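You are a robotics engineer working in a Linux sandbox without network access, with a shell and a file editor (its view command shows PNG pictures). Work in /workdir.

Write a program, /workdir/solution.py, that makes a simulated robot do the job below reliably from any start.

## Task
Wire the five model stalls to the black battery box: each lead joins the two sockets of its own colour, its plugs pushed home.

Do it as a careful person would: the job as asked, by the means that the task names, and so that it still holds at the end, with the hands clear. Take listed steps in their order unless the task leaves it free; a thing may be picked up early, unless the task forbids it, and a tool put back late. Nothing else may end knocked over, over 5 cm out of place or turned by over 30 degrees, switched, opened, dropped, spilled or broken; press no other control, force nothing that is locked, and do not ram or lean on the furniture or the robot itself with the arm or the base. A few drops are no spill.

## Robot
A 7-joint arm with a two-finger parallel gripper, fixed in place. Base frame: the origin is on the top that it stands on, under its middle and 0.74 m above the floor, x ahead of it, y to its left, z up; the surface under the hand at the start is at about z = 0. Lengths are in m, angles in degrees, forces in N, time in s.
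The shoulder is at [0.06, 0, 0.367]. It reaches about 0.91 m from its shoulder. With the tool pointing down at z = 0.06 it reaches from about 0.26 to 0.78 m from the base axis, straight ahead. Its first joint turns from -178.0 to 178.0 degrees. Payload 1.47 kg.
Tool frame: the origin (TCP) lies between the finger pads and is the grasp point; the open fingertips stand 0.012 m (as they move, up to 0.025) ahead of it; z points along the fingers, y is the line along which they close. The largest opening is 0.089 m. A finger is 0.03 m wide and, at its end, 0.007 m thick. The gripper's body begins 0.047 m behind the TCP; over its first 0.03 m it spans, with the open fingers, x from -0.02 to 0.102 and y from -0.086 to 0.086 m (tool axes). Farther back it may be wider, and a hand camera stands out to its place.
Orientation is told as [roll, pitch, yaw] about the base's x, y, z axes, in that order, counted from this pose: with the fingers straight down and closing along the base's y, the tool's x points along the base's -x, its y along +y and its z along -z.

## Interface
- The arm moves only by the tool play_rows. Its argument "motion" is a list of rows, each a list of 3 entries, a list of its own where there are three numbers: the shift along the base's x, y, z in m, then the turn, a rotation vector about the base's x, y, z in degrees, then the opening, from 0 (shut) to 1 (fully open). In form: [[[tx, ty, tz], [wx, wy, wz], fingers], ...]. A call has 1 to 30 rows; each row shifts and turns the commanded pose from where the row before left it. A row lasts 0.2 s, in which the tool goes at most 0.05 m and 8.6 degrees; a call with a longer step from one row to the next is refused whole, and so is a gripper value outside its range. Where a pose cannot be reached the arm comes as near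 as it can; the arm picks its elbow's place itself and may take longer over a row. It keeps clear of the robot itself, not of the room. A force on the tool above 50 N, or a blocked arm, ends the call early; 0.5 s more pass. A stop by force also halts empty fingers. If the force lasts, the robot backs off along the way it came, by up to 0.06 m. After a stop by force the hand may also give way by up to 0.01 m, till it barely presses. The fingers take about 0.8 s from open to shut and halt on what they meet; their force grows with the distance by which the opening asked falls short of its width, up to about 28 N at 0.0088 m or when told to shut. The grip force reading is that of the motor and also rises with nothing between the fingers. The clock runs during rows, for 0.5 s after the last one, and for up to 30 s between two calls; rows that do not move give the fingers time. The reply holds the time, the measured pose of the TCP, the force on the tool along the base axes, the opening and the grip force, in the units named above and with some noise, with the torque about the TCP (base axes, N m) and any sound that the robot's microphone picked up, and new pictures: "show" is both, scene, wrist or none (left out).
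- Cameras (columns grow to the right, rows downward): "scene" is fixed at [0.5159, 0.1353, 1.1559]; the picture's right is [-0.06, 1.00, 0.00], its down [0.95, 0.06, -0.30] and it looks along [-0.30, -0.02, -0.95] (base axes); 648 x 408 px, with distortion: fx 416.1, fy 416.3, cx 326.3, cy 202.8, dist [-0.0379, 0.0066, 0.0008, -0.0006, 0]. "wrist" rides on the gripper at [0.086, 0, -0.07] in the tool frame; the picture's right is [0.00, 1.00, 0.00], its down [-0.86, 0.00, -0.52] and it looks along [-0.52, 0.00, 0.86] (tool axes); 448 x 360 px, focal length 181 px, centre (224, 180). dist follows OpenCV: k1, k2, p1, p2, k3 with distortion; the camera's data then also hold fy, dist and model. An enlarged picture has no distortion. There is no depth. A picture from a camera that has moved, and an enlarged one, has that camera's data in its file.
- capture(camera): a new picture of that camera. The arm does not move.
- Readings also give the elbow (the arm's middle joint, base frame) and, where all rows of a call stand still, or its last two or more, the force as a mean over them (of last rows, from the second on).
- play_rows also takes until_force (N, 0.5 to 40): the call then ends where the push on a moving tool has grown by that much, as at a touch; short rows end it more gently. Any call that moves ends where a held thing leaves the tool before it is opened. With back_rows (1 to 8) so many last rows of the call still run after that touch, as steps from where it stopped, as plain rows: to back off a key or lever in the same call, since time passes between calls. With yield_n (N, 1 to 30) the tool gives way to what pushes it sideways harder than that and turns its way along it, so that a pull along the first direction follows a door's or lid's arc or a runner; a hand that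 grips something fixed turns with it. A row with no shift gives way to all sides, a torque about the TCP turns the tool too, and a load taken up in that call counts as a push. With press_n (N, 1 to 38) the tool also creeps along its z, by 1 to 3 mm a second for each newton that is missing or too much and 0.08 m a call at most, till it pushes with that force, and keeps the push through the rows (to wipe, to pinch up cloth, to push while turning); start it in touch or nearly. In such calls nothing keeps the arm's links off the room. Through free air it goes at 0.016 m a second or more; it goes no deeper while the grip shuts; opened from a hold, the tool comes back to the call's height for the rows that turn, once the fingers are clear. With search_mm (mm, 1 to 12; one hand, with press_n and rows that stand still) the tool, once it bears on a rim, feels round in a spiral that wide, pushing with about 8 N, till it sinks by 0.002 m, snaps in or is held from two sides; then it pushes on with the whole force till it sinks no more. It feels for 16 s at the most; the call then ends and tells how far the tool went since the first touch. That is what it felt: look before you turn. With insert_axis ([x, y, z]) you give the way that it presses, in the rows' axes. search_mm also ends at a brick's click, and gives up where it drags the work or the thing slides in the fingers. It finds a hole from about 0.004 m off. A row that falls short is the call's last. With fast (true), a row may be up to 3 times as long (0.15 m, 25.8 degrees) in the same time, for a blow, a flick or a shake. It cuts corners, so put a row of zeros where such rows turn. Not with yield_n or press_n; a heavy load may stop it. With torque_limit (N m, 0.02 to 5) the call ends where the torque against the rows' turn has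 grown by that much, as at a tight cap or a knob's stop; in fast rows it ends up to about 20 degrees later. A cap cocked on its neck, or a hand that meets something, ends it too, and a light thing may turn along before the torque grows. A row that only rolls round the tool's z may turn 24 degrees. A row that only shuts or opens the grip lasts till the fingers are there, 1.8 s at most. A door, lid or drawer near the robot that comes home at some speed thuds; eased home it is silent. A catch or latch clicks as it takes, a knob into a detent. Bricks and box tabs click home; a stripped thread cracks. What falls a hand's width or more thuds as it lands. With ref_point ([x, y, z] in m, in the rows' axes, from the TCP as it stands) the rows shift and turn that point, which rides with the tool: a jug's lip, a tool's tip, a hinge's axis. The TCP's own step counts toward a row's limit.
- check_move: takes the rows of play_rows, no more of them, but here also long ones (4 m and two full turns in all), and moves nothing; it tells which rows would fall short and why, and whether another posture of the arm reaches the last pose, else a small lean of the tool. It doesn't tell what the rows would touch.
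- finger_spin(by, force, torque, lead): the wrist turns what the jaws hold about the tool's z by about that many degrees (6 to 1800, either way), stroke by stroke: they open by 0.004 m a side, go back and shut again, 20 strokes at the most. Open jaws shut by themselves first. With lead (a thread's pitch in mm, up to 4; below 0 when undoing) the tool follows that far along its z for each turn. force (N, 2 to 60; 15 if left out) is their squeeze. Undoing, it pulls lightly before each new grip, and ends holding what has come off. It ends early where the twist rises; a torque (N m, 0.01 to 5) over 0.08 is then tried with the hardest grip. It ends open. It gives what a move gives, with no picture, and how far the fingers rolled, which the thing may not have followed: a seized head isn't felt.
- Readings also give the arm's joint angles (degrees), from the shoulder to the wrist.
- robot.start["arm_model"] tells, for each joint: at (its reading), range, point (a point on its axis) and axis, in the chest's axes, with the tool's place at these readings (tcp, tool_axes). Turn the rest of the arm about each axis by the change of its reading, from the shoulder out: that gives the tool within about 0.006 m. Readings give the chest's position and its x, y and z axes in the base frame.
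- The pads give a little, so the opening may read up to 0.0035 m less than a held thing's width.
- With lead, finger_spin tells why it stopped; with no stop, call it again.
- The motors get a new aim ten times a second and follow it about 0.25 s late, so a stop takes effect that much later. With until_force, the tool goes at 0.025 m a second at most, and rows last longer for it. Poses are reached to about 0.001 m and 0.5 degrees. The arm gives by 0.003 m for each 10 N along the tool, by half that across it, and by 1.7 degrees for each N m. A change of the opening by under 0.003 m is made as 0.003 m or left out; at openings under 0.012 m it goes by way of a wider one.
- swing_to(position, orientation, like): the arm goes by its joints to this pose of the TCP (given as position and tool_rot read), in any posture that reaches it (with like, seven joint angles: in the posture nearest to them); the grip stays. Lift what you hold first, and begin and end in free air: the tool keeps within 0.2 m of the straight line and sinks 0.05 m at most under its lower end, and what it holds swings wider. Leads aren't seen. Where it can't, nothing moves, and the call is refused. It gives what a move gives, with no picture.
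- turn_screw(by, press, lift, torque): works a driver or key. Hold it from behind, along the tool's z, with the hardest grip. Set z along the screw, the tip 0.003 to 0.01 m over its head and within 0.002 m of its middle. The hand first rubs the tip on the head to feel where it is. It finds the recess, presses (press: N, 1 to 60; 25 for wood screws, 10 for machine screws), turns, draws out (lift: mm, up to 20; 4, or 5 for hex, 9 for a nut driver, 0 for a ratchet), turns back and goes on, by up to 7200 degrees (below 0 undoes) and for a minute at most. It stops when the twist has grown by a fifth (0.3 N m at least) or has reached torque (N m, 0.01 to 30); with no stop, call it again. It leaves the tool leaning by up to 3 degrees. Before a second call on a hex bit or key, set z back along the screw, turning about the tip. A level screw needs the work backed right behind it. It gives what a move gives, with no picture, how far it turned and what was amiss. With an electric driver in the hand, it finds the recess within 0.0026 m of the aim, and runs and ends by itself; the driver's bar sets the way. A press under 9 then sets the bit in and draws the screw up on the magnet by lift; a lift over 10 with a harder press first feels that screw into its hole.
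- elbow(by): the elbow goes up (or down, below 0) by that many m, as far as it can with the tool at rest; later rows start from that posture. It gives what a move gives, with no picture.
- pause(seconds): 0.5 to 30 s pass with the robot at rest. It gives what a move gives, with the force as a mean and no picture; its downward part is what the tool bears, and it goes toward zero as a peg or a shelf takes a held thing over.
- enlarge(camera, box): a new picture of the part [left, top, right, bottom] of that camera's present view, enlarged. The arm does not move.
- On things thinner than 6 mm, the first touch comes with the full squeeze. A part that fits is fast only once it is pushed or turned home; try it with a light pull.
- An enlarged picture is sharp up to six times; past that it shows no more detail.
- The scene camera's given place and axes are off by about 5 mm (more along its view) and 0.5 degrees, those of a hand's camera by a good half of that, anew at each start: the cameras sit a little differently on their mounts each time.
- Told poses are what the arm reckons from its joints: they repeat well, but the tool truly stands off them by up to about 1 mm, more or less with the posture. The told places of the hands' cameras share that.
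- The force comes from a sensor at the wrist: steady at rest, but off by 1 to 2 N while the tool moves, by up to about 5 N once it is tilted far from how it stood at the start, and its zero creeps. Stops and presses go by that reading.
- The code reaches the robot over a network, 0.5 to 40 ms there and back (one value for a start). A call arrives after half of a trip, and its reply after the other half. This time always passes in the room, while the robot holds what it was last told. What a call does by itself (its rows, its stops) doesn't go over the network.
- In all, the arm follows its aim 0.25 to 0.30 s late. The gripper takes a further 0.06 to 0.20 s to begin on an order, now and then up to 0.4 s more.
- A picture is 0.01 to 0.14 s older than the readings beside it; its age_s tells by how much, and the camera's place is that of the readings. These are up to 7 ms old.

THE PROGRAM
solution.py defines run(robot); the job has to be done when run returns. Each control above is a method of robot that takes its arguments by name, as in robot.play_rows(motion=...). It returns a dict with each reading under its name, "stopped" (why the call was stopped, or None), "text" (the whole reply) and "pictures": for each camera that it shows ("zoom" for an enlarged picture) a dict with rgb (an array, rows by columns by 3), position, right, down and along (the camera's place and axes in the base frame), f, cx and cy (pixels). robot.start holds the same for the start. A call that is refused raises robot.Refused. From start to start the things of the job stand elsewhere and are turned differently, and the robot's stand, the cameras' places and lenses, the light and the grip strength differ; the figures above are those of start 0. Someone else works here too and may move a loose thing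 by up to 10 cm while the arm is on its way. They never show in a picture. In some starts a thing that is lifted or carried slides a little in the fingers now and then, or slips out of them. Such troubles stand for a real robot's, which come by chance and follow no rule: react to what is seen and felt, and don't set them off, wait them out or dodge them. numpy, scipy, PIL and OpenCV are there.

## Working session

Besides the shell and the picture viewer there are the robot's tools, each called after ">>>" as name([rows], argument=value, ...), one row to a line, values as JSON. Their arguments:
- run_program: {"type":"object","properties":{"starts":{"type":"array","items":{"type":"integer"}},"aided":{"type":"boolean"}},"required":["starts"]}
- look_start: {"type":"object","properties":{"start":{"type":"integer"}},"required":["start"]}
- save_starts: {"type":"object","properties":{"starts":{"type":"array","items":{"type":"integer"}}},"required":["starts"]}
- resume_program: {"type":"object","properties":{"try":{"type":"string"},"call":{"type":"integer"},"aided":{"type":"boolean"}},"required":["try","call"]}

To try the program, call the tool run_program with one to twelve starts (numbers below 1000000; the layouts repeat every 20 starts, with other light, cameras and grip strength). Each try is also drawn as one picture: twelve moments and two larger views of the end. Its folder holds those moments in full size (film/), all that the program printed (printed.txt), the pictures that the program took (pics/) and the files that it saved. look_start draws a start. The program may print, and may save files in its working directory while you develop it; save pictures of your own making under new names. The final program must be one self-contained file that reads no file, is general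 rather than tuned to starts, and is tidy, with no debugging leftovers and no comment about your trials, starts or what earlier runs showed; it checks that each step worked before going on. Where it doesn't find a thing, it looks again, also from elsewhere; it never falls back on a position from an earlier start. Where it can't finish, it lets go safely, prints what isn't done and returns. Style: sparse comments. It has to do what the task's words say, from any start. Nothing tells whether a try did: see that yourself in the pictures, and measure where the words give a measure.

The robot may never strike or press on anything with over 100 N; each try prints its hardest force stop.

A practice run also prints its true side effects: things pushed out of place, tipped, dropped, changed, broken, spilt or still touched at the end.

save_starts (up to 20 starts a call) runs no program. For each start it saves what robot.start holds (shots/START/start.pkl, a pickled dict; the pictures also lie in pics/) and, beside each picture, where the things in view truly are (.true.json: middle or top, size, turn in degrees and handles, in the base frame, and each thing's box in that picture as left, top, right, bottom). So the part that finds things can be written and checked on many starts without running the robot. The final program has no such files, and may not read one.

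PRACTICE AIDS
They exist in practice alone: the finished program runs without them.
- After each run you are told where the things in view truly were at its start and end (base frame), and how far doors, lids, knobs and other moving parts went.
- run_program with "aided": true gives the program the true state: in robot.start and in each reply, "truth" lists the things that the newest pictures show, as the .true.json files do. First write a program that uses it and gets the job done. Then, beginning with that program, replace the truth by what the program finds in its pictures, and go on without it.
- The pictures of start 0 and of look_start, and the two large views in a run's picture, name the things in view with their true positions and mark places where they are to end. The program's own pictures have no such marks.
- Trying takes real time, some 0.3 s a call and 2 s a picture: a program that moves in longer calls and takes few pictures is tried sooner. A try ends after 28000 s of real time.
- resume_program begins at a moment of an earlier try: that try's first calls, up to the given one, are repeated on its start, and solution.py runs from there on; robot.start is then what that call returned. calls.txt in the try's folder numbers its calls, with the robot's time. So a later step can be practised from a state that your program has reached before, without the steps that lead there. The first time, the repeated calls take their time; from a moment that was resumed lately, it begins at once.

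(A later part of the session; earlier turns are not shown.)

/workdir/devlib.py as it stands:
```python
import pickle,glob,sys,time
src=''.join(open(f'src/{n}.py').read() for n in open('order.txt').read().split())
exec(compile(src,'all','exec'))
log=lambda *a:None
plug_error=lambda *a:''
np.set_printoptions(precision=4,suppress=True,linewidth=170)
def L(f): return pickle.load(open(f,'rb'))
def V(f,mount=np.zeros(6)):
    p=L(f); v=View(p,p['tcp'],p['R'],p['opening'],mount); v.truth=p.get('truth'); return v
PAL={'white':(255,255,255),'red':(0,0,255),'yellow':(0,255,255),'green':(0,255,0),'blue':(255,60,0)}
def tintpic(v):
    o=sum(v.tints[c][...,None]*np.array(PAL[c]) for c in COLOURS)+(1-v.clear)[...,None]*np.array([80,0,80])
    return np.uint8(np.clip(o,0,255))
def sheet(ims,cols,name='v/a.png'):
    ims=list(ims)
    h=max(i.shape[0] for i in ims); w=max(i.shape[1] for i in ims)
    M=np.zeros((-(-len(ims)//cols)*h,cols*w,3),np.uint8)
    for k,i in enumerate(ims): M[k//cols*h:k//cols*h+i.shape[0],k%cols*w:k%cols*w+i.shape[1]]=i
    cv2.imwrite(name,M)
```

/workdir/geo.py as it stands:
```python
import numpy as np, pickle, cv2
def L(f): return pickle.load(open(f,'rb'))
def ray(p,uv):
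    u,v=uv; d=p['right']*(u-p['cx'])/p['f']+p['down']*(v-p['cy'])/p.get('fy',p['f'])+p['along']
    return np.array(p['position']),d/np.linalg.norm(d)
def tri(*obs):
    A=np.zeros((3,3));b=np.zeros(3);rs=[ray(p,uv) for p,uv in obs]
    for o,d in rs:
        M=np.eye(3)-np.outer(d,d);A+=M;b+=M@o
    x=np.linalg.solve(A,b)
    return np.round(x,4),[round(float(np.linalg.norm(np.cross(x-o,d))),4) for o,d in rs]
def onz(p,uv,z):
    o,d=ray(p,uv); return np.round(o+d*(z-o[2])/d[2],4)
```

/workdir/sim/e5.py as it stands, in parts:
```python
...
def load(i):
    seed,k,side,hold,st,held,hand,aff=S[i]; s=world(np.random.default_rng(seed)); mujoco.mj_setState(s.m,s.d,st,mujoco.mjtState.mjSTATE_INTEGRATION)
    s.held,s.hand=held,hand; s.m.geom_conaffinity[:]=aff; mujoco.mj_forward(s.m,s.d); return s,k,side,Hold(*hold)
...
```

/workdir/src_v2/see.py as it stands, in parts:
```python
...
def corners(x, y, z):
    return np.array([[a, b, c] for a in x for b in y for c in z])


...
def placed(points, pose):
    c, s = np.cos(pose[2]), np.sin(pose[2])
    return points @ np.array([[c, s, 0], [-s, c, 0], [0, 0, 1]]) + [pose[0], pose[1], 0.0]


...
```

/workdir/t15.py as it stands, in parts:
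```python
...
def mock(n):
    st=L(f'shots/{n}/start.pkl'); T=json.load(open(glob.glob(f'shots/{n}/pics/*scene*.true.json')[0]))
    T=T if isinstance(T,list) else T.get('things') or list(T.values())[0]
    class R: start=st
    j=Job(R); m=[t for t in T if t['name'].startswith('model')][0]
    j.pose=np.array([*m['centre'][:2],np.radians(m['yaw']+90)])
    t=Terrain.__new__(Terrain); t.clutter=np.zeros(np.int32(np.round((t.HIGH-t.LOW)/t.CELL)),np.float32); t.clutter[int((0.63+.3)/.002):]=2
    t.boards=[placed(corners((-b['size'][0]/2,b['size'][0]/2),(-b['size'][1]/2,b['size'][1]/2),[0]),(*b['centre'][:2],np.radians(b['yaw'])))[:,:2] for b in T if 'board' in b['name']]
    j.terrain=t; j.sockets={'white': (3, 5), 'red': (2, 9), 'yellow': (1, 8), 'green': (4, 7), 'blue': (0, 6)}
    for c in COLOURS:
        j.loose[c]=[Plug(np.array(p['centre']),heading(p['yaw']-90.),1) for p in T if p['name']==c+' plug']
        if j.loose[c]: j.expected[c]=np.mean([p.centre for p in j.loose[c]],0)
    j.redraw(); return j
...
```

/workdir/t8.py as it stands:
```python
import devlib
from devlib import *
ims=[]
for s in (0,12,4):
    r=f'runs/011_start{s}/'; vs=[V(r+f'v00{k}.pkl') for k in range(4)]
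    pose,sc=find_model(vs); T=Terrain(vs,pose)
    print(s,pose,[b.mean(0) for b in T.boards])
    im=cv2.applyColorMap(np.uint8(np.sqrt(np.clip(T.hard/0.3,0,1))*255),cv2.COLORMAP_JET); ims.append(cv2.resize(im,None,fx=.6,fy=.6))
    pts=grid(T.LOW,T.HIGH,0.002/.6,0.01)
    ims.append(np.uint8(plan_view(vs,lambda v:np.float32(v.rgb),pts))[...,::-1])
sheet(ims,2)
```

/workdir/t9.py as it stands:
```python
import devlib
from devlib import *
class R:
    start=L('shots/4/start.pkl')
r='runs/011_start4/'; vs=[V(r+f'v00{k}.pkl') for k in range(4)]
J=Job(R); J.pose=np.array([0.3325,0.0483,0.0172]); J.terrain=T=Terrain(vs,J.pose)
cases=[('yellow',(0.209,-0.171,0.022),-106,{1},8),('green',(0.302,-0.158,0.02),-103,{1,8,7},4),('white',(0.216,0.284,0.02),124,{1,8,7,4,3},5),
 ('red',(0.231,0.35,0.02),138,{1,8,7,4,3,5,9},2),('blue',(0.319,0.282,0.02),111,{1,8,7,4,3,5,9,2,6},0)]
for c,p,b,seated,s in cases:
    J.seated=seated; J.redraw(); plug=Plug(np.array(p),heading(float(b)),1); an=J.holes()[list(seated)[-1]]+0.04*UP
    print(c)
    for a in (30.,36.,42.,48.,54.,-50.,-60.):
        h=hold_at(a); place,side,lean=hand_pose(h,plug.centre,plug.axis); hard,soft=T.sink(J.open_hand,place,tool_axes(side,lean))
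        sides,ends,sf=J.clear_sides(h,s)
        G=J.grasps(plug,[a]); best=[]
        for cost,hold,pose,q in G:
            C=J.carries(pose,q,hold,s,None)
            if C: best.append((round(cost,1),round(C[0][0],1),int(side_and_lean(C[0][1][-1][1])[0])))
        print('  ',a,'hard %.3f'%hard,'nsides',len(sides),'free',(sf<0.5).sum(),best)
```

```bash
cd /workdir && python3 - <<'E'
import json,glob
for n in (0,1,4):
  for f in sorted(glob.glob(f'shots/{n}/pics/*.true.json')):
    T=json.load(open(f))['things']; print(f[-22:], [t['name'] for t in T if 'plug' not in t['name'] and not t['name'].endswith('lead')], sum('plug' in t['name'] for t in T))
T=json.load(open(glob.glob('shots/4/pics/*scene*.true.json')[0]))['things']; print([t for t in T if 'board' in t['name'] or t['name']=='red plug'])
E
grep -l "true" t*.py geo.py | head; grep -n "true" geo.py t9.py t8.py | head -5 | cut -c1-260
```

```text
cs/000_scene.true.json ['wide lead board'] 10
cs/000_wrist.true.json ['wide lead board'] 10
cs/000_scene.true.json ['model stall street'] 10
cs/000_wrist.true.json ['model stall street'] 10
cs/000_scene.true.json ['model stall street'] 10
cs/000_wrist.true.json ['model stall street'] 10
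[{'name': 'red plug', 'centre': [0.2, 0.382, 0.02], 'size': [0.012, 0.012, 0.048], 'yaw': -87.0, 'tilt': 90, 'foot_top_z': [0.014, 0.026], 'box': [305, 238, 318, 253]}, {'name': 'red plug', 'centre': [0.202, 0.34, 0.02], 'size': [0.012, 0.012, 0.048], 'yaw': -87.0, 'tilt': 90, 'foot_top_z': [0.014, 0.026], 'box': [318, 227, 331, 243]}]
t15.py
t6.py
```

```bash
cd /workdir && python3 - <<'E'
s=open('t15.py').read()
s=s.replace("T=T if isinstance(T,list) else T.get('things') or list(T.values())[0]","T=T['things']; P=lambda cs:np.mean([t['centre'] for t in T if t['name'].endswith('plug') and t['name'].split()[0] in cs],0); Y=lambda c:[t['yaw'] for t in T if t['name']==c+' plug'][0]+90.")
s=s.replace("m=[t for t in T if t['name'].startswith('model')][0]","m=([t for t in T if t['name'].startswith('model')]+[dict(centre=[.23+.025*(n%5),P(['white'])[1]-.235],yaw=-90)])[0]")
i=s.index("    t.boards="); k=s.index("\n",i)
s=s[:i]+"    t.boards=[placed(corners((-.03,.22),(-w,w),[0]),(*P(cs)[:2],np.radians(Y(cs[0]))))[:,:2] for cs,w in ((('white','red','blue'),.125),(('yellow','green'),.085))]"+s[k:]
open('t15.py','w').write(s)
E
OMP_NUM_THREADS=1 python3 t15.py
```

```text
0 [ 0.23 -0.05  0.  ] | w:30/2.2 8.9 p0.0/0 s-60 | y:30/3.0 12.5 p0.0/0 s60 | r:30/2.4 9.3 p0.0/0 s60 | g:30/2.8 9.6 p0.0/0 s-60 | b:30/2.4 18.0 p0.0/0 s60 t0.9
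1 [0.26 0.1  0.03] | y:30/1.1 8.1 p0.0/0 s62 | w:30/2.4 7.9 p0.0/0 s-58 | r:30/2.8 6.3 p0.0/0 s62 | g:30/2.0 7.4 p0.0/0 s-58 | b:90/8.0 8.8 p0.0/0 s62 t1.1
2 [0.28 0.1  0.  ] | w:30/1.9 7.6 p0.0/0 s-60 | y:30/1.0 7.8 p0.0/0 s60 | r:30/2.6 6.2 p0.0/0 s60 | g:30/3.3 7.1 p0.0/0 s-60 | b:90/7.6 8.4 p0.0/0 s60 t0.9
3 [0.31 0.   0.  ] | w:30/0.8 6.9 p0.0/0 s-60 | y:30/1.9 7.1 p0.0/0 s60 | r:30/1.6 6.8 p0.0/0 s60 | g:30/1.9 7.2 p0.0/0 s-60 | b:30/1.5 7.7 p0.0/0 s60 t0.4
4 [0.33 0.05 0.02] | w:30/1.7 6.5 p0.0/1 s-59 | y:30/0.9 6.6 p0.0/0 s61 | r:30/2.4 6.3 p0.0/0 s61 | g:30/3.5 6.6 p0.0/0 s-59 | b:30/1.4 6.8 p0.0/0 s61 t0.3
5 [ 0.23 -0.    0.  ] | w:30/2.0 8.9 p0.0/0 s-60 | y:30/3.1 10.6 p0.0/0 s60 | r:30/2.6 8.4 p0.0/0 s60 | g:30/2.9 9.4 p0.0/0 s-60 | b:30/2.4 13.2 p0.0/0 s60 t0.7
6 [ 0.26 -0.05  0.  ] | w:30/1.7 8.2 p0.0/0 s-60 | y:30/2.6 10.3 p0.0/0 s60 | r:30/2.1 8.5 p0.0/0 s60 | g:30/2.1 8.8 p0.0/0 s-60 | b:30/1.8 13.8 p0.0/0 s60 t0.7
7 [0.26 0.09 0.  ] | w:30/1.1 7.9 p0.0/0 s-60 | y:30/1.4 8.1 p0.0/0 s60 | r:30/2.9 6.4 p0.0/0 s60 | g:30/2.4 7.6 p0.0/0 s-60 | b:30/1.9 8.8 p0.0/0 s60 t0.6
8 [ 0.31 -0.01  0.  ] | w:30/0.8 6.9 p0.0/0 s-60 | y:30/2.9 7.1 p0.0/0 s60 | r:30/1.7 6.8 p0.0/0 s60 | g:30/1.9 7.3 p0.0/0 s-60 | b:30/1.5 7.9 p0.0/0 s60 t0.5
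9 [0.33 0.05 0.  ] | y:30/0.8 6.7 p0.0/0 s60 | w:30/1.9 6.5 p0.0/0 s-60 | r:30/2.4 6.3 p0.0/0 s60 | g:30/3.8 6.6 p0.0/0 s-60 | b:30/1.4 6.9 p0.0/0 s60 t0.3
10 [0.23 0.05 0.  ] | w:30/2.2 8.7 p0.0/0 s-60 | y:30/2.2 9.7 p0.0/0 s60 | r:30/2.5 7.4 p0.0/0 s60 | g:30/3.1 8.9 p0.0/0 s-60 | b:30/2.5 10.3 p0.0/0 s60 t0.6
11 [ 0.25  0.09 -0.05] | y:30/1.5 9.2 p0.0/0 s57 | w:30/1.4 8.5 p0.0/0 s-63 | r:30/3.1 6.4 p0.0/0 s57 | g:30/2.3 7.8 p0.0/0 s-63 | b:90/8.5 9.8 p0.0/0 s57 t1.0
12 [0.23 0.09 0.03] | y:30/1.6 9.2 p0.0/0 s62 | w:30/1.7 8.7 p0.0/0 s-58 | r:30/3.3 6.8 p0.0/0 s62 | g:30/3.2 8.3 p0.0/0 s-58 | b:90/8.8 10.0 p0.0/0 s62 t1.1
13 [0.31 0.05 0.  ] | w:30/0.8 6.9 p0.0/0 s-60 | y:30/0.8 7.0 p0.0/0 s60 | r:30/2.5 6.4 p0.0/0 s60 | g:30/3.7 7.0 p0.0/0 s-60 | b:30/1.5 7.4 p0.0/0 s60 t0.3
14 [0.33 0.05 0.  ] | w:30/1.7 6.5 p0.0/0 s-60 | y:30/0.8 6.7 p0.0/0 s60 | r:30/2.4 6.3 p0.0/0 s60 | g:30/2.6 6.6 p0.0/0 s-60 | b:30/1.4 6.9 p0.0/0 s60 t0.3
15 [0.23 0.   0.  ] | y:30/3.1 X | w:30/2.4 8.9 p0.0/0 s-60 | r:30/2.6 8.3 p0.0/0 s60 | g:30/3.0 9.4 p0.0/0 s-60 | b:30/2.4 13.2 p0.0/0 s60 t0.7
16 [0.26 0.1  0.  ] | w:30/2.4 8.2 p0.0/0 s-60 | y:30/1.2 8.6 p0.0/0 s60 | r:30/3.0 6.4 p0.0/0 s60 | g:30/3.0 7.6 p0.0/0 s-60 | b:90/8.2 9.4 p0.0/0 s60 t1.1
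17 [0.28 0.1  0.  ] | w:30/1.9 7.6 p0.0/0 s-60 | y:30/1.2 7.8 p0.0/0 s60 | r:30/2.6 6.2 p0.0/0 s60 | g:30/3.3 7.1 p0.0/0 s-60 | b:90/7.7 8.4 p0.0/0 s60 t0.8
18 [0.31 0.   0.  ] | w:30/0.8 6.9 p0.0/0 s-60 | y:30/3.0 7.1 p0.0/0 s60 | r:30/1.6 6.7 p0.0/0 s60 | g:30/1.9 7.2 p0.0/0 s-60 | b:30/1.5 7.7 p0.0/0 s60 t0.3
19 [ 0.28 -0.05  0.  ] | w:30/1.1 7.6 p0.0/0 s-60 | y:30/2.6 8.9 p0.0/0 s60 | r:30/1.9 8.0 p0.0/0 s60 | g:30/1.8 8.1 p0.0/0 s-60 | b:30/1.6 11.2 p0.0/0 s60 t0.6
```

>>> run_program(starts=[0,1,3,4,5,6,7,8,9,10,12,19], aided=true)

```text
start 0: the program ran to its end; ended at 418 s after 284 calls; force stops 0; side effects: none; picture: runs/021_start0/film.png
truly, at the start (base frame, m): red lead middle [0.331, 0.265, 0.016]; red plug middle [0.209, 0.286, 0.02], turned -90.0 degrees; red plug middle [0.209, 0.244, 0.02], turned -90.0 degrees; yellow lead middle [0.334, -0.32, 0.016]; yellow plug middle [0.217, -0.283, 0.02], turned -98.0 degrees; yellow plug middle [0.211, -0.324, 0.02], turned -98.0 degrees; green lead middle [0.323, -0.403, 0.016]; green plug middle [0.205, -0.366, 0.02], turned -98.0 degrees; green plug middle [0.2, -0.408, 0.02], turned -98.0 degrees; blue lead middle [0.331, 0.345, 0.016]; blue plug middle [0.209, 0.366, 0.02], turned -90.0 degrees; blue plug middle [0.209, 0.324, 0.02], turned -90.0 degrees; white lead middle [0.331, 0.185, 0.016]; white plug middle [0.209, 0.206, 0.02], turned -90.0 degrees; white plug middle [0.209, 0.164, 0.02], turned -90.0 degrees; wide lead board middle [0.305, 0.265, 0.007], turned -90.0 degrees
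truly, at the end (base frame, m): red lead middle [0.331, 0.265, 0.016]; red plug middle [0.209, 0.286, 0.02], turned -90.0 degrees; red plug middle [0.209, 0.244, 0.02], turned -90.0 degrees; yellow lead middle [0.334, -0.32, 0.016]; yellow plug middle [0.217, -0.283, 0.02], turned -98.0 degrees; yellow plug middle [0.211, -0.324, 0.02], turned -98.0 degrees; green lead middle [0.323, -0.403, 0.016]; green plug middle [0.205, -0.366, 0.02], turned -98.0 degrees; green plug middle [0.2, -0.408, 0.02], turned -98.0 degrees; blue lead middle [0.331, 0.345, 0.016]; blue plug middle [0.209, 0.366, 0.02], turned -90.0 degrees; blue plug middle [0.209, 0.324, 0.02], turned -90.0 degrees; white lead middle [0.331, 0.185, 0.016]; white plug middle [0.209, 0.206, 0.02], turned -90.0 degrees; white plug middle [0.209, 0.164, 0.02], turned -90.0 degrees; model stall street middle [0.275, -0.05, 0.04], turned -90.0 degrees
the white plug is no longer where it was seen
the white plug is no longer where it was seen
the white plug is no longer where it was seen
the yellow plug is no longer where it was seen
the yellow plug is no longer where it was seen
the yellow plug is no longer where it was seen
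the red plug is no longer where it was seen
the red plug is no longer where it was seen
the red plug is no longer where it was seen
the green plug is no longer where it was seen
the green plug is no longer where it was seen
the green plug is no longer where it was seen
the blue plug is no longer where it was seen
the blue plug is no longer where it was seen
the blue plug is no longer where it was seen
seated 0

start 1: the program ran to its end; ended at 516 s after 353 calls; force stops 0; side effects: none; picture: runs/021_start1/film.png
truly, at the start (base frame, m): red lead middle [0.331, 0.415, 0.016]; red plug middle [0.209, 0.436, 0.02], turned -90.0 degrees; red plug middle [0.209, 0.394, 0.02], turned -90.0 degrees; yellow lead middle [0.318, -0.143, 0.016]; yellow plug middle [0.2, -0.108, 0.02], turned -97.0 degrees; yellow plug middle [0.196, -0.15, 0.02], turned -97.0 degrees; green lead middle [0.309, -0.226, 0.016]; green plug middle [0.191, -0.191, 0.02], turned -97.0 degrees; green plug middle [0.186, -0.233, 0.02], turned -97.0 degrees; blue lead middle [0.331, 0.495, 0.016]; blue plug middle [0.209, 0.516, 0.02], turned -90.0 degrees; blue plug middle [0.209, 0.474, 0.02], turned -90.0 degrees; white lead middle [0.331, 0.335, 0.016]; white plug middle [0.209, 0.356, 0.02], turned -90.0 degrees; white plug middle [0.209, 0.314, 0.02], turned -90.0 degrees; model stall street middle [0.262, 0.104, 0.04], turned -88.0 degrees
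truly, at the end (base frame, m): red lead middle [0.331, 0.415, 0.016]; red plug middle [0.209, 0.436, 0.02], turned -90.0 degrees; red plug middle [0.209, 0.394, 0.02], turned -90.0 degrees; yellow lead middle [0.322, -0.146, 0.016]; yellow plug middle [0.21, -0.093, 0.02], turned -107.0 degrees; yellow plug middle [0.196, -0.15, 0.02], turned -97.0 degrees; green lead middle [0.309, -0.226, 0.016]; green plug middle [0.191, -0.191, 0.02], turned -97.0 degrees; green plug middle [0.186, -0.233, 0.02], turned -97.0 degrees; blue lead middle [0.251, -0.085, 0.033]; blue plug middle [0.299, -0.171, 0.021], turned 78.0 degrees; blue plug middle [0.282, -0.182, 0.022], turned -109.0 degrees; white lead middle [0.331, 0.335, 0.016]; white plug middle [0.209, 0.356, 0.02], turned -90.0 degrees; white plug middle [0.209, 0.314, 0.02], turned -90.0 degrees; model stall street middle [0.262, 0.104, 0.04], turned -88.0 degrees
the yellow plug is no longer where it was seen
the yellow plug is no longer where it was seen
the yellow plug is no longer where it was seen
the white plug is no longer where it was seen
the white plug is no longer where it was seen
the white plug is no longer where it was seen
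the red plug is no longer where it was seen
the red plug is no longer where it was seen
the red plug is no longer where it was seen
the green plug is no longer where it was seen
the green plug is no longer where it was seen
the green plug is no longer where it was seen
the arm finds no way with the blue plug
the hand cannot be brought over the blue plug
the fingers missed the blue plug
seated 0

start 3: the program ran to its end; ended at 415 s after 284 calls; force stops 0; side effects: none; picture: runs/021_start3/film.png
truly, at the start (base frame, m): red lead middle [0.32, 0.316, 0.016]; red plug middle [0.198, 0.337, 0.02], turned -90.0 degrees; red plug middle [0.198, 0.296, 0.02], turned -90.0 degrees; yellow lead middle [0.342, -0.245, 0.016]; yellow plug middle [0.221, -0.219, 0.02], turned -92.0 degrees; yellow plug middle [0.22, -0.261, 0.02], turned -92.0 degrees; green lead middle [0.339, -0.329, 0.016]; green plug middle [0.218, -0.303, 0.02], turned -92.0 degrees; green plug middle [0.217, -0.345, 0.02], turned -92.0 degrees; blue lead middle [0.32, 0.396, 0.016]; blue plug middle [0.199, 0.417, 0.02], turned -90.0 degrees; blue plug middle [0.199, 0.376, 0.02], turned -90.0 degrees; white lead middle [0.319, 0.236, 0.016]; white plug middle [0.198, 0.257, 0.02], turned -90.0 degrees; white plug middle [0.198, 0.216, 0.02], turned -90.0 degrees; wide lead board middle [0.294, 0.316, 0.007], turned -90.0 degrees
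truly, at the end (base frame, m): red lead middle [0.32, 0.316, 0.016]; red plug middle [0.198, 0.337, 0.02], turned -90.0 degrees; red plug middle [0.198, 0.296, 0.02], turned -90.0 degrees; yellow lead middle [0.342, -0.245, 0.016]; yellow plug middle [0.221, -0.219, 0.02], turned -92.0 degrees; yellow plug middle [0.22, -0.261, 0.02], turned -92.0 degrees; green lead middle [0.339, -0.329, 0.016]; green plug middle [0.218, -0.303, 0.02], turned -92.0 degrees; green plug middle [0.217, -0.345, 0.02], turned -92.0 degrees; blue lead middle [0.32, 0.396, 0.016]; blue plug middle [0.199, 0.417, 0.02], turned -90.0 degrees; blue plug middle [0.199, 0.376, 0.02], turned -90.0 degrees; white lead middle [0.319, 0.236, 0.016]; white plug middle [0.198, 0.257, 0.02], turned -90.0 degrees; white plug middle [0.198, 0.216, 0.02], turned -90.0 degrees; model stall street middle [0.277, -0.006, 0.04], turned -88.0 degrees
the yellow plug is no longer where it was seen
the yellow plug is no longer where it was seen
the yellow plug is no longer where it was seen
the white plug is no longer where it was seen
the white plug is no longer where it was seen
the white plug is no longer where it was seen
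the red plug is no longer where it was seen
the red plug is no longer where it was seen
the red plug is no longer where it was seen
the green plug is no longer where it was seen
the green plug is no longer where it was seen
the green plug is no longer where it was seen
the blue plug is no longer where it was seen
the blue plug is no longer where it was seen
the blue plug is no longer where it was seen
seated 0

start 4: the program ran to its end; ended at 425 s after 290 calls; force stops 0; side effects: none; picture: runs/021_start4/film.png
truly, at the start (base frame, m): red lead middle [0.323, 0.366, 0.016]; red plug middle [0.2, 0.382, 0.02], turned -87.0 degrees; red plug middle [0.202, 0.34, 0.02], turned -87.0 degrees; yellow lead middle [0.284, -0.191, 0.016]; yellow plug middle [0.161, -0.186, 0.02], turned -82.0 degrees; yellow plug middle [0.166, -0.228, 0.02], turned -82.0 degrees; green lead middle [0.295, -0.275, 0.016]; green plug middle [0.172, -0.27, 0.02], turned -82.0 degrees; green plug middle [0.177, -0.311, 0.02], turned -82.0 degrees; blue lead middle [0.319, 0.446, 0.016]; blue plug middle [0.196, 0.462, 0.02], turned -87.0 degrees; blue plug middle [0.198, 0.42, 0.02], turned -87.0 degrees; white lead middle [0.326, 0.286, 0.016]; white plug middle [0.204, 0.302, 0.02], turned -87.0 degrees; white plug middle [0.206, 0.26, 0.02], turned -87.0 degrees; model stall street middle [0.332, 0.048, 0.04], turned -89.0 degrees
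truly, at the end (base frame, m): red lead middle [0.323, 0.366, 0.016]; red plug middle [0.2, 0.382, 0.02], turned -87.0 degrees; red plug middle [0.202, 0.34, 0.02], turned -87.0 degrees; yellow lead middle [0.284, -0.191, 0.016]; yellow plug middle [0.161, -0.186, 0.02], turned -82.0 degrees; yellow plug middle [0.166, -0.228, 0.02], turned -82.0 degrees; green lead middle [0.295, -0.275, 0.016]; green plug middle [0.172, -0.27, 0.02], turned -82.0 degrees; green plug middle [0.177, -0.311, 0.02], turned -82.0 degrees; blue lead middle [0.319, 0.446, 0.016]; blue plug middle [0.196, 0.462, 0.02], turned -87.0 degrees; blue plug middle [0.198, 0.42, 0.02], turned -87.0 degrees; white lead middle [0.326, 0.286, 0.016]; white plug middle [0.204, 0.302, 0.02], turned -87.0 degrees; white plug middle [0.206, 0.26, 0.02], turned -87.0 degrees; model stall street middle [0.332, 0.048, 0.04], turned -89.0 degrees
the white plug is no longer where it was seen
the white plug is no longer where it was seen
the white plug is no longer where it was seen
the yellow plug is no longer where it was seen
the yellow plug is no longer where it was seen
the yellow plug is no longer where it was seen
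the red plug is no longer where it was seen
the red plug is no longer where it was seen
the red plug is no longer where it was seen
the green plug is no longer where it was seen
the green plug is no longer where it was seen
the green plug is no longer where it was seen
the blue plug is no longer where it was seen
the blue plug is no longer where it was seen
the blue plug is no longer where it was seen
seated 0

start 5: the program ran to its end; ended at 448 s after 296 calls; force stops 0; side effects: none; picture: runs/021_start5/film.png
truly, at the start (base frame, m): red lead middle [0.291, 0.318, 0.016]; red plug middle [0.169, 0.333, 0.02], turned -87.0 degrees; red plug middle [0.171, 0.291, 0.02], turned -87.0 degrees; yellow lead middle [0.309, -0.27, 0.016]; yellow plug middle [0.187, -0.253, 0.02], turned -88.0 degrees; yellow plug middle [0.189, -0.294, 0.02], turned -88.0 degrees; green lead middle [0.312, -0.354, 0.016]; green plug middle [0.19, -0.337, 0.02], turned -88.0 degrees; green plug middle [0.191, -0.378, 0.02], turned -88.0 degrees; blue lead middle [0.287, 0.398, 0.016]; blue plug middle [0.165, 0.413, 0.02], turned -87.0 degrees; blue plug middle [0.167, 0.371, 0.02], turned -87.0 degrees; white lead middle [0.295, 0.238, 0.016]; white plug middle [0.173, 0.253, 0.02], turned -87.0 degrees; white plug middle [0.175, 0.211, 0.02], turned -87.0 degrees; wide lead board middle [0.265, 0.317, 0.007], turned -87.0 degrees
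truly, at the end (base frame, m): red lead middle [0.413, 0.35, 0.013]; red plug middle [0.293, 0.346, 0.02], turned -68.0 degrees; red plug middle [0.312, 0.259, 0.023], turned -57.0 degrees; yellow lead middle [0.309, -0.27, 0.016]; yellow plug middle [0.187, -0.253, 0.02], turned -88.0 degrees; yellow plug middle [0.189, -0.294, 0.02], turned -88.0 degrees; green lead middle [0.312, -0.354, 0.016]; green plug middle [0.19, -0.337, 0.02], turned -88.0 degrees; green plug middle [0.191, -0.378, 0.02], turned -88.0 degrees; blue lead middle [0.287, 0.398, 0.016]; blue plug middle [0.165, 0.413, 0.02], turned -87.0 degrees; blue plug middle [0.167, 0.371, 0.02], turned -87.0 degrees; white lead middle [0.297, 0.237, 0.016]; white plug middle [0.176, 0.254, 0.02], turned -87.0 degrees; white plug middle [0.175, 0.211, 0.02], turned -87.0 degrees; model stall street middle [0.289, -0.001, 0.04], turned -88.0 degrees
the white plug is no longer where it was seen
the white plug is no longer where it was seen
the white plug is no longer where it was seen
the yellow plug is no longer where it was seen
the yellow plug is no longer where it was seen
the yellow plug is no longer where it was seen
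the red plug is no longer where it was seen
the red plug lies out of the fingers' reach
the arm finds no way with the red plug
the green plug is no longer where it was seen
the green plug is no longer where it was seen
the green plug is no longer where it was seen
the blue plug is no longer where it was seen
the blue plug is no longer where it was seen
the blue plug is no longer where it was seen
seated 0

start 6: the program ran to its end; ended at 396 s after 284 calls; force stops 0; side effects: none; picture: runs/021_start6/film.png
truly, at the start (base frame, m): red lead middle [0.34, 0.285, 0.016]; red plug middle [0.217, 0.289, 0.02], turned -82.0 degrees; red plug middle [0.223, 0.248, 0.02], turned -82.0 degrees; yellow lead middle [0.353, -0.282, 0.016]; yellow plug middle [0.231, -0.261, 0.02], turned -90.0 degrees; yellow plug middle [0.231, -0.303, 0.02], turned -90.0 degrees; green lead middle [0.352, -0.366, 0.016]; green plug middle [0.231, -0.345, 0.02], turned -90.0 degrees; green plug middle [0.231, -0.387, 0.02], turned -90.0 degrees; blue lead middle [0.33, 0.364, 0.016]; blue plug middle [0.206, 0.369, 0.02], turned -82.0 degrees; blue plug middle [0.212, 0.327, 0.02], turned -82.0 degrees; white lead middle [0.351, 0.205, 0.016]; white plug middle [0.228, 0.21, 0.02], turned -82.0 degrees; white plug middle [0.233, 0.169, 0.02], turned -82.0 degrees; wide lead board middle [0.315, 0.281, 0.007], turned -82.0 degrees
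truly, at the end (base frame, m): red lead middle [0.34, 0.285, 0.016]; red plug middle [0.217, 0.289, 0.02], turned -82.0 degrees; red plug middle [0.223, 0.248, 0.02], turned -82.0 degrees; yellow lead middle [0.353, -0.282, 0.016]; yellow plug middle [0.231, -0.261, 0.02], turned -90.0 degrees; yellow plug middle [0.231, -0.303, 0.02], turned -90.0 degrees; green lead middle [0.352, -0.366, 0.016]; green plug middle [0.231, -0.345, 0.02], turned -90.0 degrees; green plug middle [0.231, -0.387, 0.02], turned -90.0 degrees; blue lead middle [0.33, 0.364, 0.016]; blue plug middle [0.206, 0.369, 0.02], turned -82.0 degrees; blue plug middle [0.212, 0.327, 0.02], turned -82.0 degrees; white lead middle [0.351, 0.205, 0.016]; white plug middle [0.228, 0.21, 0.02], turned -82.0 degrees; white plug middle [0.233, 0.169, 0.02], turned -82.0 degrees; model stall street middle [0.267, -0.053, 0.04], turned -91.0 degrees
the yellow plug is no longer where it was seen
the yellow plug is no longer where it was seen
the yellow plug is no longer where it was seen
the white plug is no longer where it was seen
the white plug is no longer where it was seen
the white plug is no longer where it was seen
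the red plug is no longer where it was seen
the red plug is no longer where it was seen
the red plug is no longer where it was seen
the green plug is no longer where it was seen
the green plug is no longer where it was seen
the green plug is no longer where it was seen
the blue plug is no longer where it was seen
the blue plug is no longer where it was seen
the blue plug is no longer where it was seen
seated 0

start 7: the program ran to its end; ended at 445 s after 320 calls; force stops 0; side effects: none; picture: runs/021_start7/film.png
truly, at the start (base frame, m): red lead middle [0.316, 0.407, 0.016]; red plug middle [0.193, 0.417, 0.02], turned -85.0 degrees; red plug middle [0.197, 0.376, 0.02], turned -85.0 degrees; yellow lead middle [0.323, -0.152, 0.016]; yellow plug middle [0.203, -0.123, 0.02], turned -94.0 degrees; yellow plug middle [0.2, -0.164, 0.02], turned -94.0 degrees; green lead middle [0.317, -0.236, 0.016]; green plug middle [0.198, -0.206, 0.02], turned -94.0 degrees; green plug middle [0.195, -0.248, 0.02], turned -94.0 degrees; blue lead middle [0.31, 0.486, 0.016]; blue plug middle [0.186, 0.497, 0.02], turned -85.0 degrees; blue plug middle [0.19, 0.455, 0.02], turned -85.0 degrees; white lead middle [0.323, 0.327, 0.016]; white plug middle [0.2, 0.338, 0.02], turned -85.0 degrees; white plug middle [0.203, 0.296, 0.02], turned -85.0 degrees; model stall street middle [0.265, 0.087, 0.04], turned -90.0 degrees
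truly, at the end (base frame, m): red lead middle [0.316, 0.407, 0.016]; red plug middle [0.193, 0.417, 0.02], turned -85.0 degrees; red plug middle [0.197, 0.376, 0.02], turned -85.0 degrees; yellow lead middle [0.323, -0.152, 0.016]; yellow plug middle [0.203, -0.123, 0.02], turned -94.0 degrees; yellow plug middle [0.2, -0.164, 0.02], turned -94.0 degrees; green lead middle [0.317, -0.236, 0.016]; green plug middle [0.198, -0.206, 0.02], turned -94.0 degrees; green plug middle [0.195, -0.248, 0.02], turned -94.0 degrees; blue lead middle [0.31, 0.486, 0.016]; blue plug middle [0.186, 0.497, 0.02], turned -85.0 degrees; blue plug middle [0.19, 0.455, 0.02], turned -85.0 degrees; white lead middle [0.323, 0.327, 0.016]; white plug middle [0.2, 0.338, 0.02], turned -85.0 degrees; white plug middle [0.203, 0.296, 0.02], turned -85.0 degrees; model stall street middle [0.265, 0.087, 0.04], turned -90.0 degrees
the white plug is no longer where it was seen
the white plug is no longer where it was seen
the white plug is no longer where it was seen
the yellow plug is no longer where it was seen
the yellow plug is no longer where it was seen
the yellow plug is no longer where it was seen
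the red plug is no longer where it was seen
the red plug is no longer where it was seen
the red plug is no longer where it was seen
the green plug is no longer where it was seen
the green plug is no longer where it was seen
the green plug is no longer where it was seen
the blue plug is no longer where it was seen
the blue plug is no longer where it was seen
the blue plug is no longer where it was seen
seated 0

start 8: the program ran to its end; ended at 415 s after 284 calls; force stops 0; side effects: none; picture: runs/021_start8/film.png
truly, at the start (base frame, m): red lead middle [0.322, 0.331, 0.016]; red plug middle [0.199, 0.325, 0.02], turned -77.0 degrees; red plug middle [0.208, 0.284, 0.02], turned -77.0 degrees; yellow lead middle [0.305, -0.273, 0.016]; yellow plug middle [0.187, -0.238, 0.02], turned -96.0 degrees; yellow plug middle [0.182, -0.28, 0.02], turned -96.0 degrees; green lead middle [0.296, -0.356, 0.016]; green plug middle [0.177, -0.322, 0.02], turned -96.0 degrees; green plug middle [0.173, -0.363, 0.02], turned -96.0 degrees; blue lead middle [0.305, 0.409, 0.016]; blue plug middle [0.181, 0.403, 0.02], turned -77.0 degrees; blue plug middle [0.191, 0.362, 0.02], turned -77.0 degrees; white lead middle [0.34, 0.253, 0.016]; white plug middle [0.217, 0.247, 0.02], turned -77.0 degrees; white plug middle [0.226, 0.206, 0.02], turned -77.0 degrees; wide lead board middle [0.297, 0.326, 0.007], turned -77.0 degrees
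truly, at the end (base frame, m): red lead middle [0.322, 0.331, 0.016]; red plug middle [0.199, 0.325, 0.02], turned -77.0 degrees; red plug middle [0.208, 0.284, 0.02], turned -77.0 degrees; yellow lead middle [0.305, -0.273, 0.016]; yellow plug middle [0.187, -0.238, 0.02], turned -96.0 degrees; yellow plug middle [0.182, -0.28, 0.02], turned -96.0 degrees; green lead middle [0.296, -0.356, 0.016]; green plug middle [0.173, -0.363, 0.02], turned -96.0 degrees; blue lead middle [0.305, 0.409, 0.016]; blue plug middle [0.181, 0.403, 0.02], turned -77.0 degrees; blue plug middle [0.191, 0.362, 0.02], turned -77.0 degrees; white lead middle [0.34, 0.253, 0.016]; white plug middle [0.217, 0.247, 0.02], turned -77.0 degrees; white plug middle [0.226, 0.206, 0.02], turned -77.0 degrees; model stall street middle [0.289, -0.01, 0.04], turned -90.0 degrees; narrow lead board middle [0.275, -0.311, 0.007], turned -96.0 degrees
the white plug is no longer where it was seen
the white plug is no longer where it was seen
the white plug is no longer where it was seen
the yellow plug is no longer where it was seen
the yellow plug is no longer where it was seen
the yellow plug is no longer where it was seen
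the red plug is no longer where it was seen
the red plug is no longer where it was seen
the red plug is no longer where it was seen
the green plug is no longer where it was seen
the green plug is no longer where it was seen
the green plug is no longer where it was seen
the blue plug is no longer where it was seen
the blue plug is no longer where it was seen
the blue plug is no longer where it was seen
seated 0

start 9: the program ran to its end; ended at 422 s after 287 calls; force stops 0; side effects: none; picture: runs/021_start9/film.png
truly, at the start (base frame, m): red lead middle [0.329, 0.371, 0.016]; red plug middle [0.207, 0.386, 0.02], turned -87.0 degrees; red plug middle [0.209, 0.344, 0.02], turned -87.0 degrees; yellow lead middle [0.338, -0.196, 0.016]; yellow plug middle [0.22, -0.162, 0.02], turned -96.0 degrees; yellow plug middle [0.215, -0.203, 0.02], turned -96.0 degrees; green lead middle [0.329, -0.279, 0.016]; green plug middle [0.211, -0.245, 0.02], turned -96.0 degrees; green plug middle [0.206, -0.287, 0.02], turned -96.0 degrees; blue lead middle [0.325, 0.451, 0.016]; blue plug middle [0.202, 0.466, 0.02], turned -87.0 degrees; blue plug middle [0.205, 0.424, 0.02], turned -87.0 degrees; white lead middle [0.334, 0.291, 0.016]; white plug middle [0.211, 0.306, 0.02], turned -87.0 degrees; white plug middle [0.213, 0.264, 0.02], turned -87.0 degrees; wide lead board middle [0.304, 0.37, 0.007], turned -87.0 degrees
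truly, at the end (base frame, m): red lead middle [0.329, 0.371, 0.016]; red plug middle [0.207, 0.386, 0.02], turned -87.0 degrees; red plug middle [0.209, 0.344, 0.02], turned -87.0 degrees; yellow lead middle [0.338, -0.196, 0.016]; yellow plug middle [0.22, -0.162, 0.02], turned -96.0 degrees; yellow plug middle [0.215, -0.203, 0.02], turned -96.0 degrees; green lead middle [0.329, -0.279, 0.016]; green plug middle [0.211, -0.245, 0.02], turned -96.0 degrees; green plug middle [0.206, -0.287, 0.02], turned -96.0 degrees; blue lead middle [0.325, 0.451, 0.016]; blue plug middle [0.202, 0.466, 0.02], turned -87.0 degrees; blue plug middle [0.205, 0.424, 0.02], turned -87.0 degrees; white lead middle [0.334, 0.291, 0.016]; white plug middle [0.211, 0.306, 0.02], turned -87.0 degrees; white plug middle [0.213, 0.264, 0.02], turned -87.0 degrees; model stall street middle [0.282, 0.056, 0.04], turned -91.0 degrees
the white plug is no longer where it was seen
the white plug is no longer where it was seen
the white plug is no longer where it was seen
the yellow plug is no longer where it was seen
the yellow plug is no longer where it was seen
the yellow plug is no longer where it was seen
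the red plug is no longer where it was seen
the red plug is no longer where it was seen
the red plug is no longer where it was seen
the green plug is no longer where it was seen
the green plug is no longer where it was seen
the green plug is no longer where it was seen
the blue plug is no longer where it was seen
the blue plug is no longer where it was seen
the blue plug is no longer where it was seen
seated 0

start 10: the program ran to its end; ended at 414 s after 284 calls; force stops 0; side effects: none; picture: runs/021_start10/film.png
truly, at the start (base frame, m): red lead middle [0.331, 0.365, 0.016]; red plug middle [0.209, 0.386, 0.02], turned -90.0 degrees; red plug middle [0.209, 0.344, 0.02], turned -90.0 degrees; yellow lead middle [0.355, -0.201, 0.016]; yellow plug middle [0.235, -0.174, 0.02], turned -93.0 degrees; yellow plug middle [0.233, -0.216, 0.02], turned -93.0 degrees; green lead middle [0.351, -0.285, 0.016]; green plug middle [0.231, -0.258, 0.02], turned -93.0 degrees; green plug middle [0.229, -0.3, 0.02], turned -93.0 degrees; blue lead middle [0.331, 0.445, 0.016]; blue plug middle [0.209, 0.466, 0.02], turned -90.0 degrees; blue plug middle [0.209, 0.424, 0.02], turned -90.0 degrees; white lead middle [0.331, 0.285, 0.016]; white plug middle [0.209, 0.306, 0.02], turned -90.0 degrees; white plug middle [0.209, 0.264, 0.02], turned -90.0 degrees; wide lead board middle [0.305, 0.365, 0.007], turned -90.0 degrees
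truly, at the end (base frame, m): red lead middle [0.331, 0.365, 0.016]; red plug middle [0.209, 0.386, 0.02], turned -90.0 degrees; red plug middle [0.209, 0.344, 0.02], turned -90.0 degrees; yellow lead middle [0.355, -0.201, 0.016]; yellow plug middle [0.235, -0.174, 0.02], turned -93.0 degrees; yellow plug middle [0.233, -0.216, 0.02], turned -93.0 degrees; green lead middle [0.351, -0.285, 0.016]; green plug middle [0.231, -0.258, 0.02], turned -93.0 degrees; green plug middle [0.229, -0.3, 0.02], turned -93.0 degrees; blue lead middle [0.331, 0.445, 0.016]; blue plug middle [0.209, 0.466, 0.02], turned -90.0 degrees; blue plug middle [0.209, 0.424, 0.02], turned -90.0 degrees; white lead middle [0.331, 0.285, 0.016]; white plug middle [0.209, 0.306, 0.02], turned -90.0 degrees; white plug middle [0.209, 0.264, 0.02], turned -90.0 degrees; model stall street middle [0.267, 0.059, 0.04], turned -90.0 degrees
the white plug is no longer where it was seen
the white plug is no longer where it was seen
the white plug is no longer where it was seen
the yellow plug is no longer where it was seen
the yellow plug is no longer where it was seen
the yellow plug is no longer where it was seen
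the red plug is no longer where it was seen
the red plug is no longer where it was seen
the red plug is no longer where it was seen
the green plug is no longer where it was seen
the green plug is no longer where it was seen
the green plug is no longer where it was seen
the blue plug is no longer where it was seen
the blue plug is no longer where it was seen
the blue plug is no longer where it was seen
seated 0

start 12: the program ran to its end; ended at 521 s after 365 calls; force stops 0; side effects: blue lead is still touched; picture: runs/021_start12/film.png
truly, at the start (base frame, m): red lead middle [0.275, 0.424, 0.016]; red plug middle [0.153, 0.438, 0.02], turned -86.0 degrees; red plug middle [0.155, 0.396, 0.02], turned -87.0 degrees; yellow lead middle [0.286, -0.163, 0.016]; yellow plug middle [0.168, -0.129, 0.02], turned -96.0 degrees; yellow plug middle [0.163, -0.17, 0.02], turned -96.0 degrees; green lead middle [0.277, -0.246, 0.016]; green plug middle [0.158, -0.212, 0.02], turned -96.0 degrees; green plug middle [0.154, -0.254, 0.02], turned -96.0 degrees; blue lead middle [0.27, 0.504, 0.016]; blue plug middle [0.148, 0.518, 0.02], turned -86.0 degrees; blue plug middle [0.15, 0.476, 0.02], turned -87.0 degrees; white lead middle [0.28, 0.344, 0.016]; white plug middle [0.157, 0.358, 0.02], turned -86.0 degrees; white plug middle [0.16, 0.316, 0.02], turned -87.0 degrees; model stall street middle [0.233, 0.089, 0.04], turned -88.0 degrees
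truly, at the end (base frame, m): red lead middle [0.275, 0.421, 0.016]; red plug middle [0.153, 0.437, 0.02], turned -91.0 degrees; red plug middle [0.155, 0.396, 0.02], turned -87.0 degrees; yellow lead middle [0.286, -0.163, 0.016]; yellow plug middle [0.168, -0.129, 0.02], turned -98.0 degrees; yellow plug middle [0.163, -0.17, 0.02], turned -96.0 degrees; green lead middle [0.277, -0.247, 0.016]; green plug middle [0.158, -0.212, 0.02], turned -96.0 degrees; green plug middle [0.154, -0.254, 0.02], turned -97.0 degrees; blue lead middle [0.181, -0.128, 0.048]; blue plug middle [0.166, -0.016, 0.057], turned 143.0 degrees; white lead middle [0.28, 0.344, 0.016]; white plug middle [0.157, 0.358, 0.02], turned -86.0 degrees; white plug middle [0.16, 0.316, 0.02], turned -87.0 degrees; model stall street middle [0.233, 0.09, 0.04], turned -89.0 degrees; narrow lead board middle [0.256, -0.202, 0.007], turned -96.0 degrees
the yellow plug is no longer where it was seen
the yellow plug is no longer where it was seen
the yellow plug is no longer where it was seen
the white plug is no longer where it was seen
the white plug is no longer where it was seen
the white plug is no longer where it was seen
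the red plug is no longer where it was seen
the red plug lies out of the fingers' reach
the red plug lies out of the fingers' reach
the green plug is no longer where it was seen
the green plug is no longer where it was seen
the green plug is no longer where it was seen
the arm finds no way with the blue plug
the arm finds no way with the blue plug
the arm finds no way with the blue plug
the arm finds no way with the blue plug
the blue plug lies out of the fingers' reach
seated 1

start 19: the program ran to its end; ended at 423 s after 284 calls; force stops 0; side effects: none; picture: runs/021_start19/film.png
truly, at the start (base frame, m): red lead middle [0.285, 0.258, 0.016]; red plug middle [0.163, 0.278, 0.02], turned -90.0 degrees; red plug middle [0.163, 0.236, 0.02], turned -90.0 degrees; yellow lead middle [0.312, -0.288, 0.016]; yellow plug middle [0.191, -0.264, 0.02], turned -91.0 degrees; yellow plug middle [0.19, -0.306, 0.02], turned -91.0 degrees; green lead middle [0.31, -0.372, 0.016]; green plug middle [0.189, -0.348, 0.02], turned -91.0 degrees; green plug middle [0.188, -0.39, 0.02], turned -91.0 degrees; blue lead middle [0.285, 0.338, 0.016]; blue plug middle [0.163, 0.358, 0.02], turned -90.0 degrees; blue plug middle [0.163, 0.316, 0.02], turned -90.0 degrees; white lead middle [0.285, 0.178, 0.016]; white plug middle [0.164, 0.198, 0.02], turned -90.0 degrees; white plug middle [0.164, 0.156, 0.02], turned -90.0 degrees; model stall street middle [0.275, -0.05, 0.04], turned -90.0 degrees
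truly, at the end (base frame, m): red lead middle [0.285, 0.258, 0.016]; red plug middle [0.163, 0.278, 0.02], turned -90.0 degrees; red plug middle [0.163, 0.236, 0.02], turned -90.0 degrees; yellow lead middle [0.312, -0.288, 0.016]; yellow plug middle [0.191, -0.264, 0.02], turned -91.0 degrees; yellow plug middle [0.19, -0.306, 0.02], turned -91.0 degrees; green lead middle [0.31, -0.372, 0.016]; green plug middle [0.189, -0.348, 0.02], turned -91.0 degrees; green plug middle [0.188, -0.39, 0.02], turned -91.0 degrees; blue lead middle [0.285, 0.338, 0.016]; blue plug middle [0.163, 0.358, 0.02], turned -90.0 degrees; blue plug middle [0.163, 0.316, 0.02], turned -90.0 degrees; white lead middle [0.285, 0.178, 0.016]; white plug middle [0.164, 0.198, 0.02], turned -90.0 degrees; white plug middle [0.164, 0.156, 0.02], turned -90.0 degrees; model stall street middle [0.275, -0.05, 0.04], turned -90.0 degrees
the white plug is no longer where it was seen
the white plug is no longer where it was seen
the white plug is no longer where it was seen
the yellow plug is no longer where it was seen
the yellow plug is no longer where it was seen
the yellow plug is no longer where it was seen
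the red plug is no longer where it was seen
the red plug is no longer where it was seen
the red plug is no longer where it was seen
the green plug is no longer where it was seen
the green plug is no longer where it was seen
the green plug is no longer where it was seen
the blue plug is no longer where it was seen
the blue plug is no longer where it was seen
the blue plug is no longer where it was seen
seated 0
```

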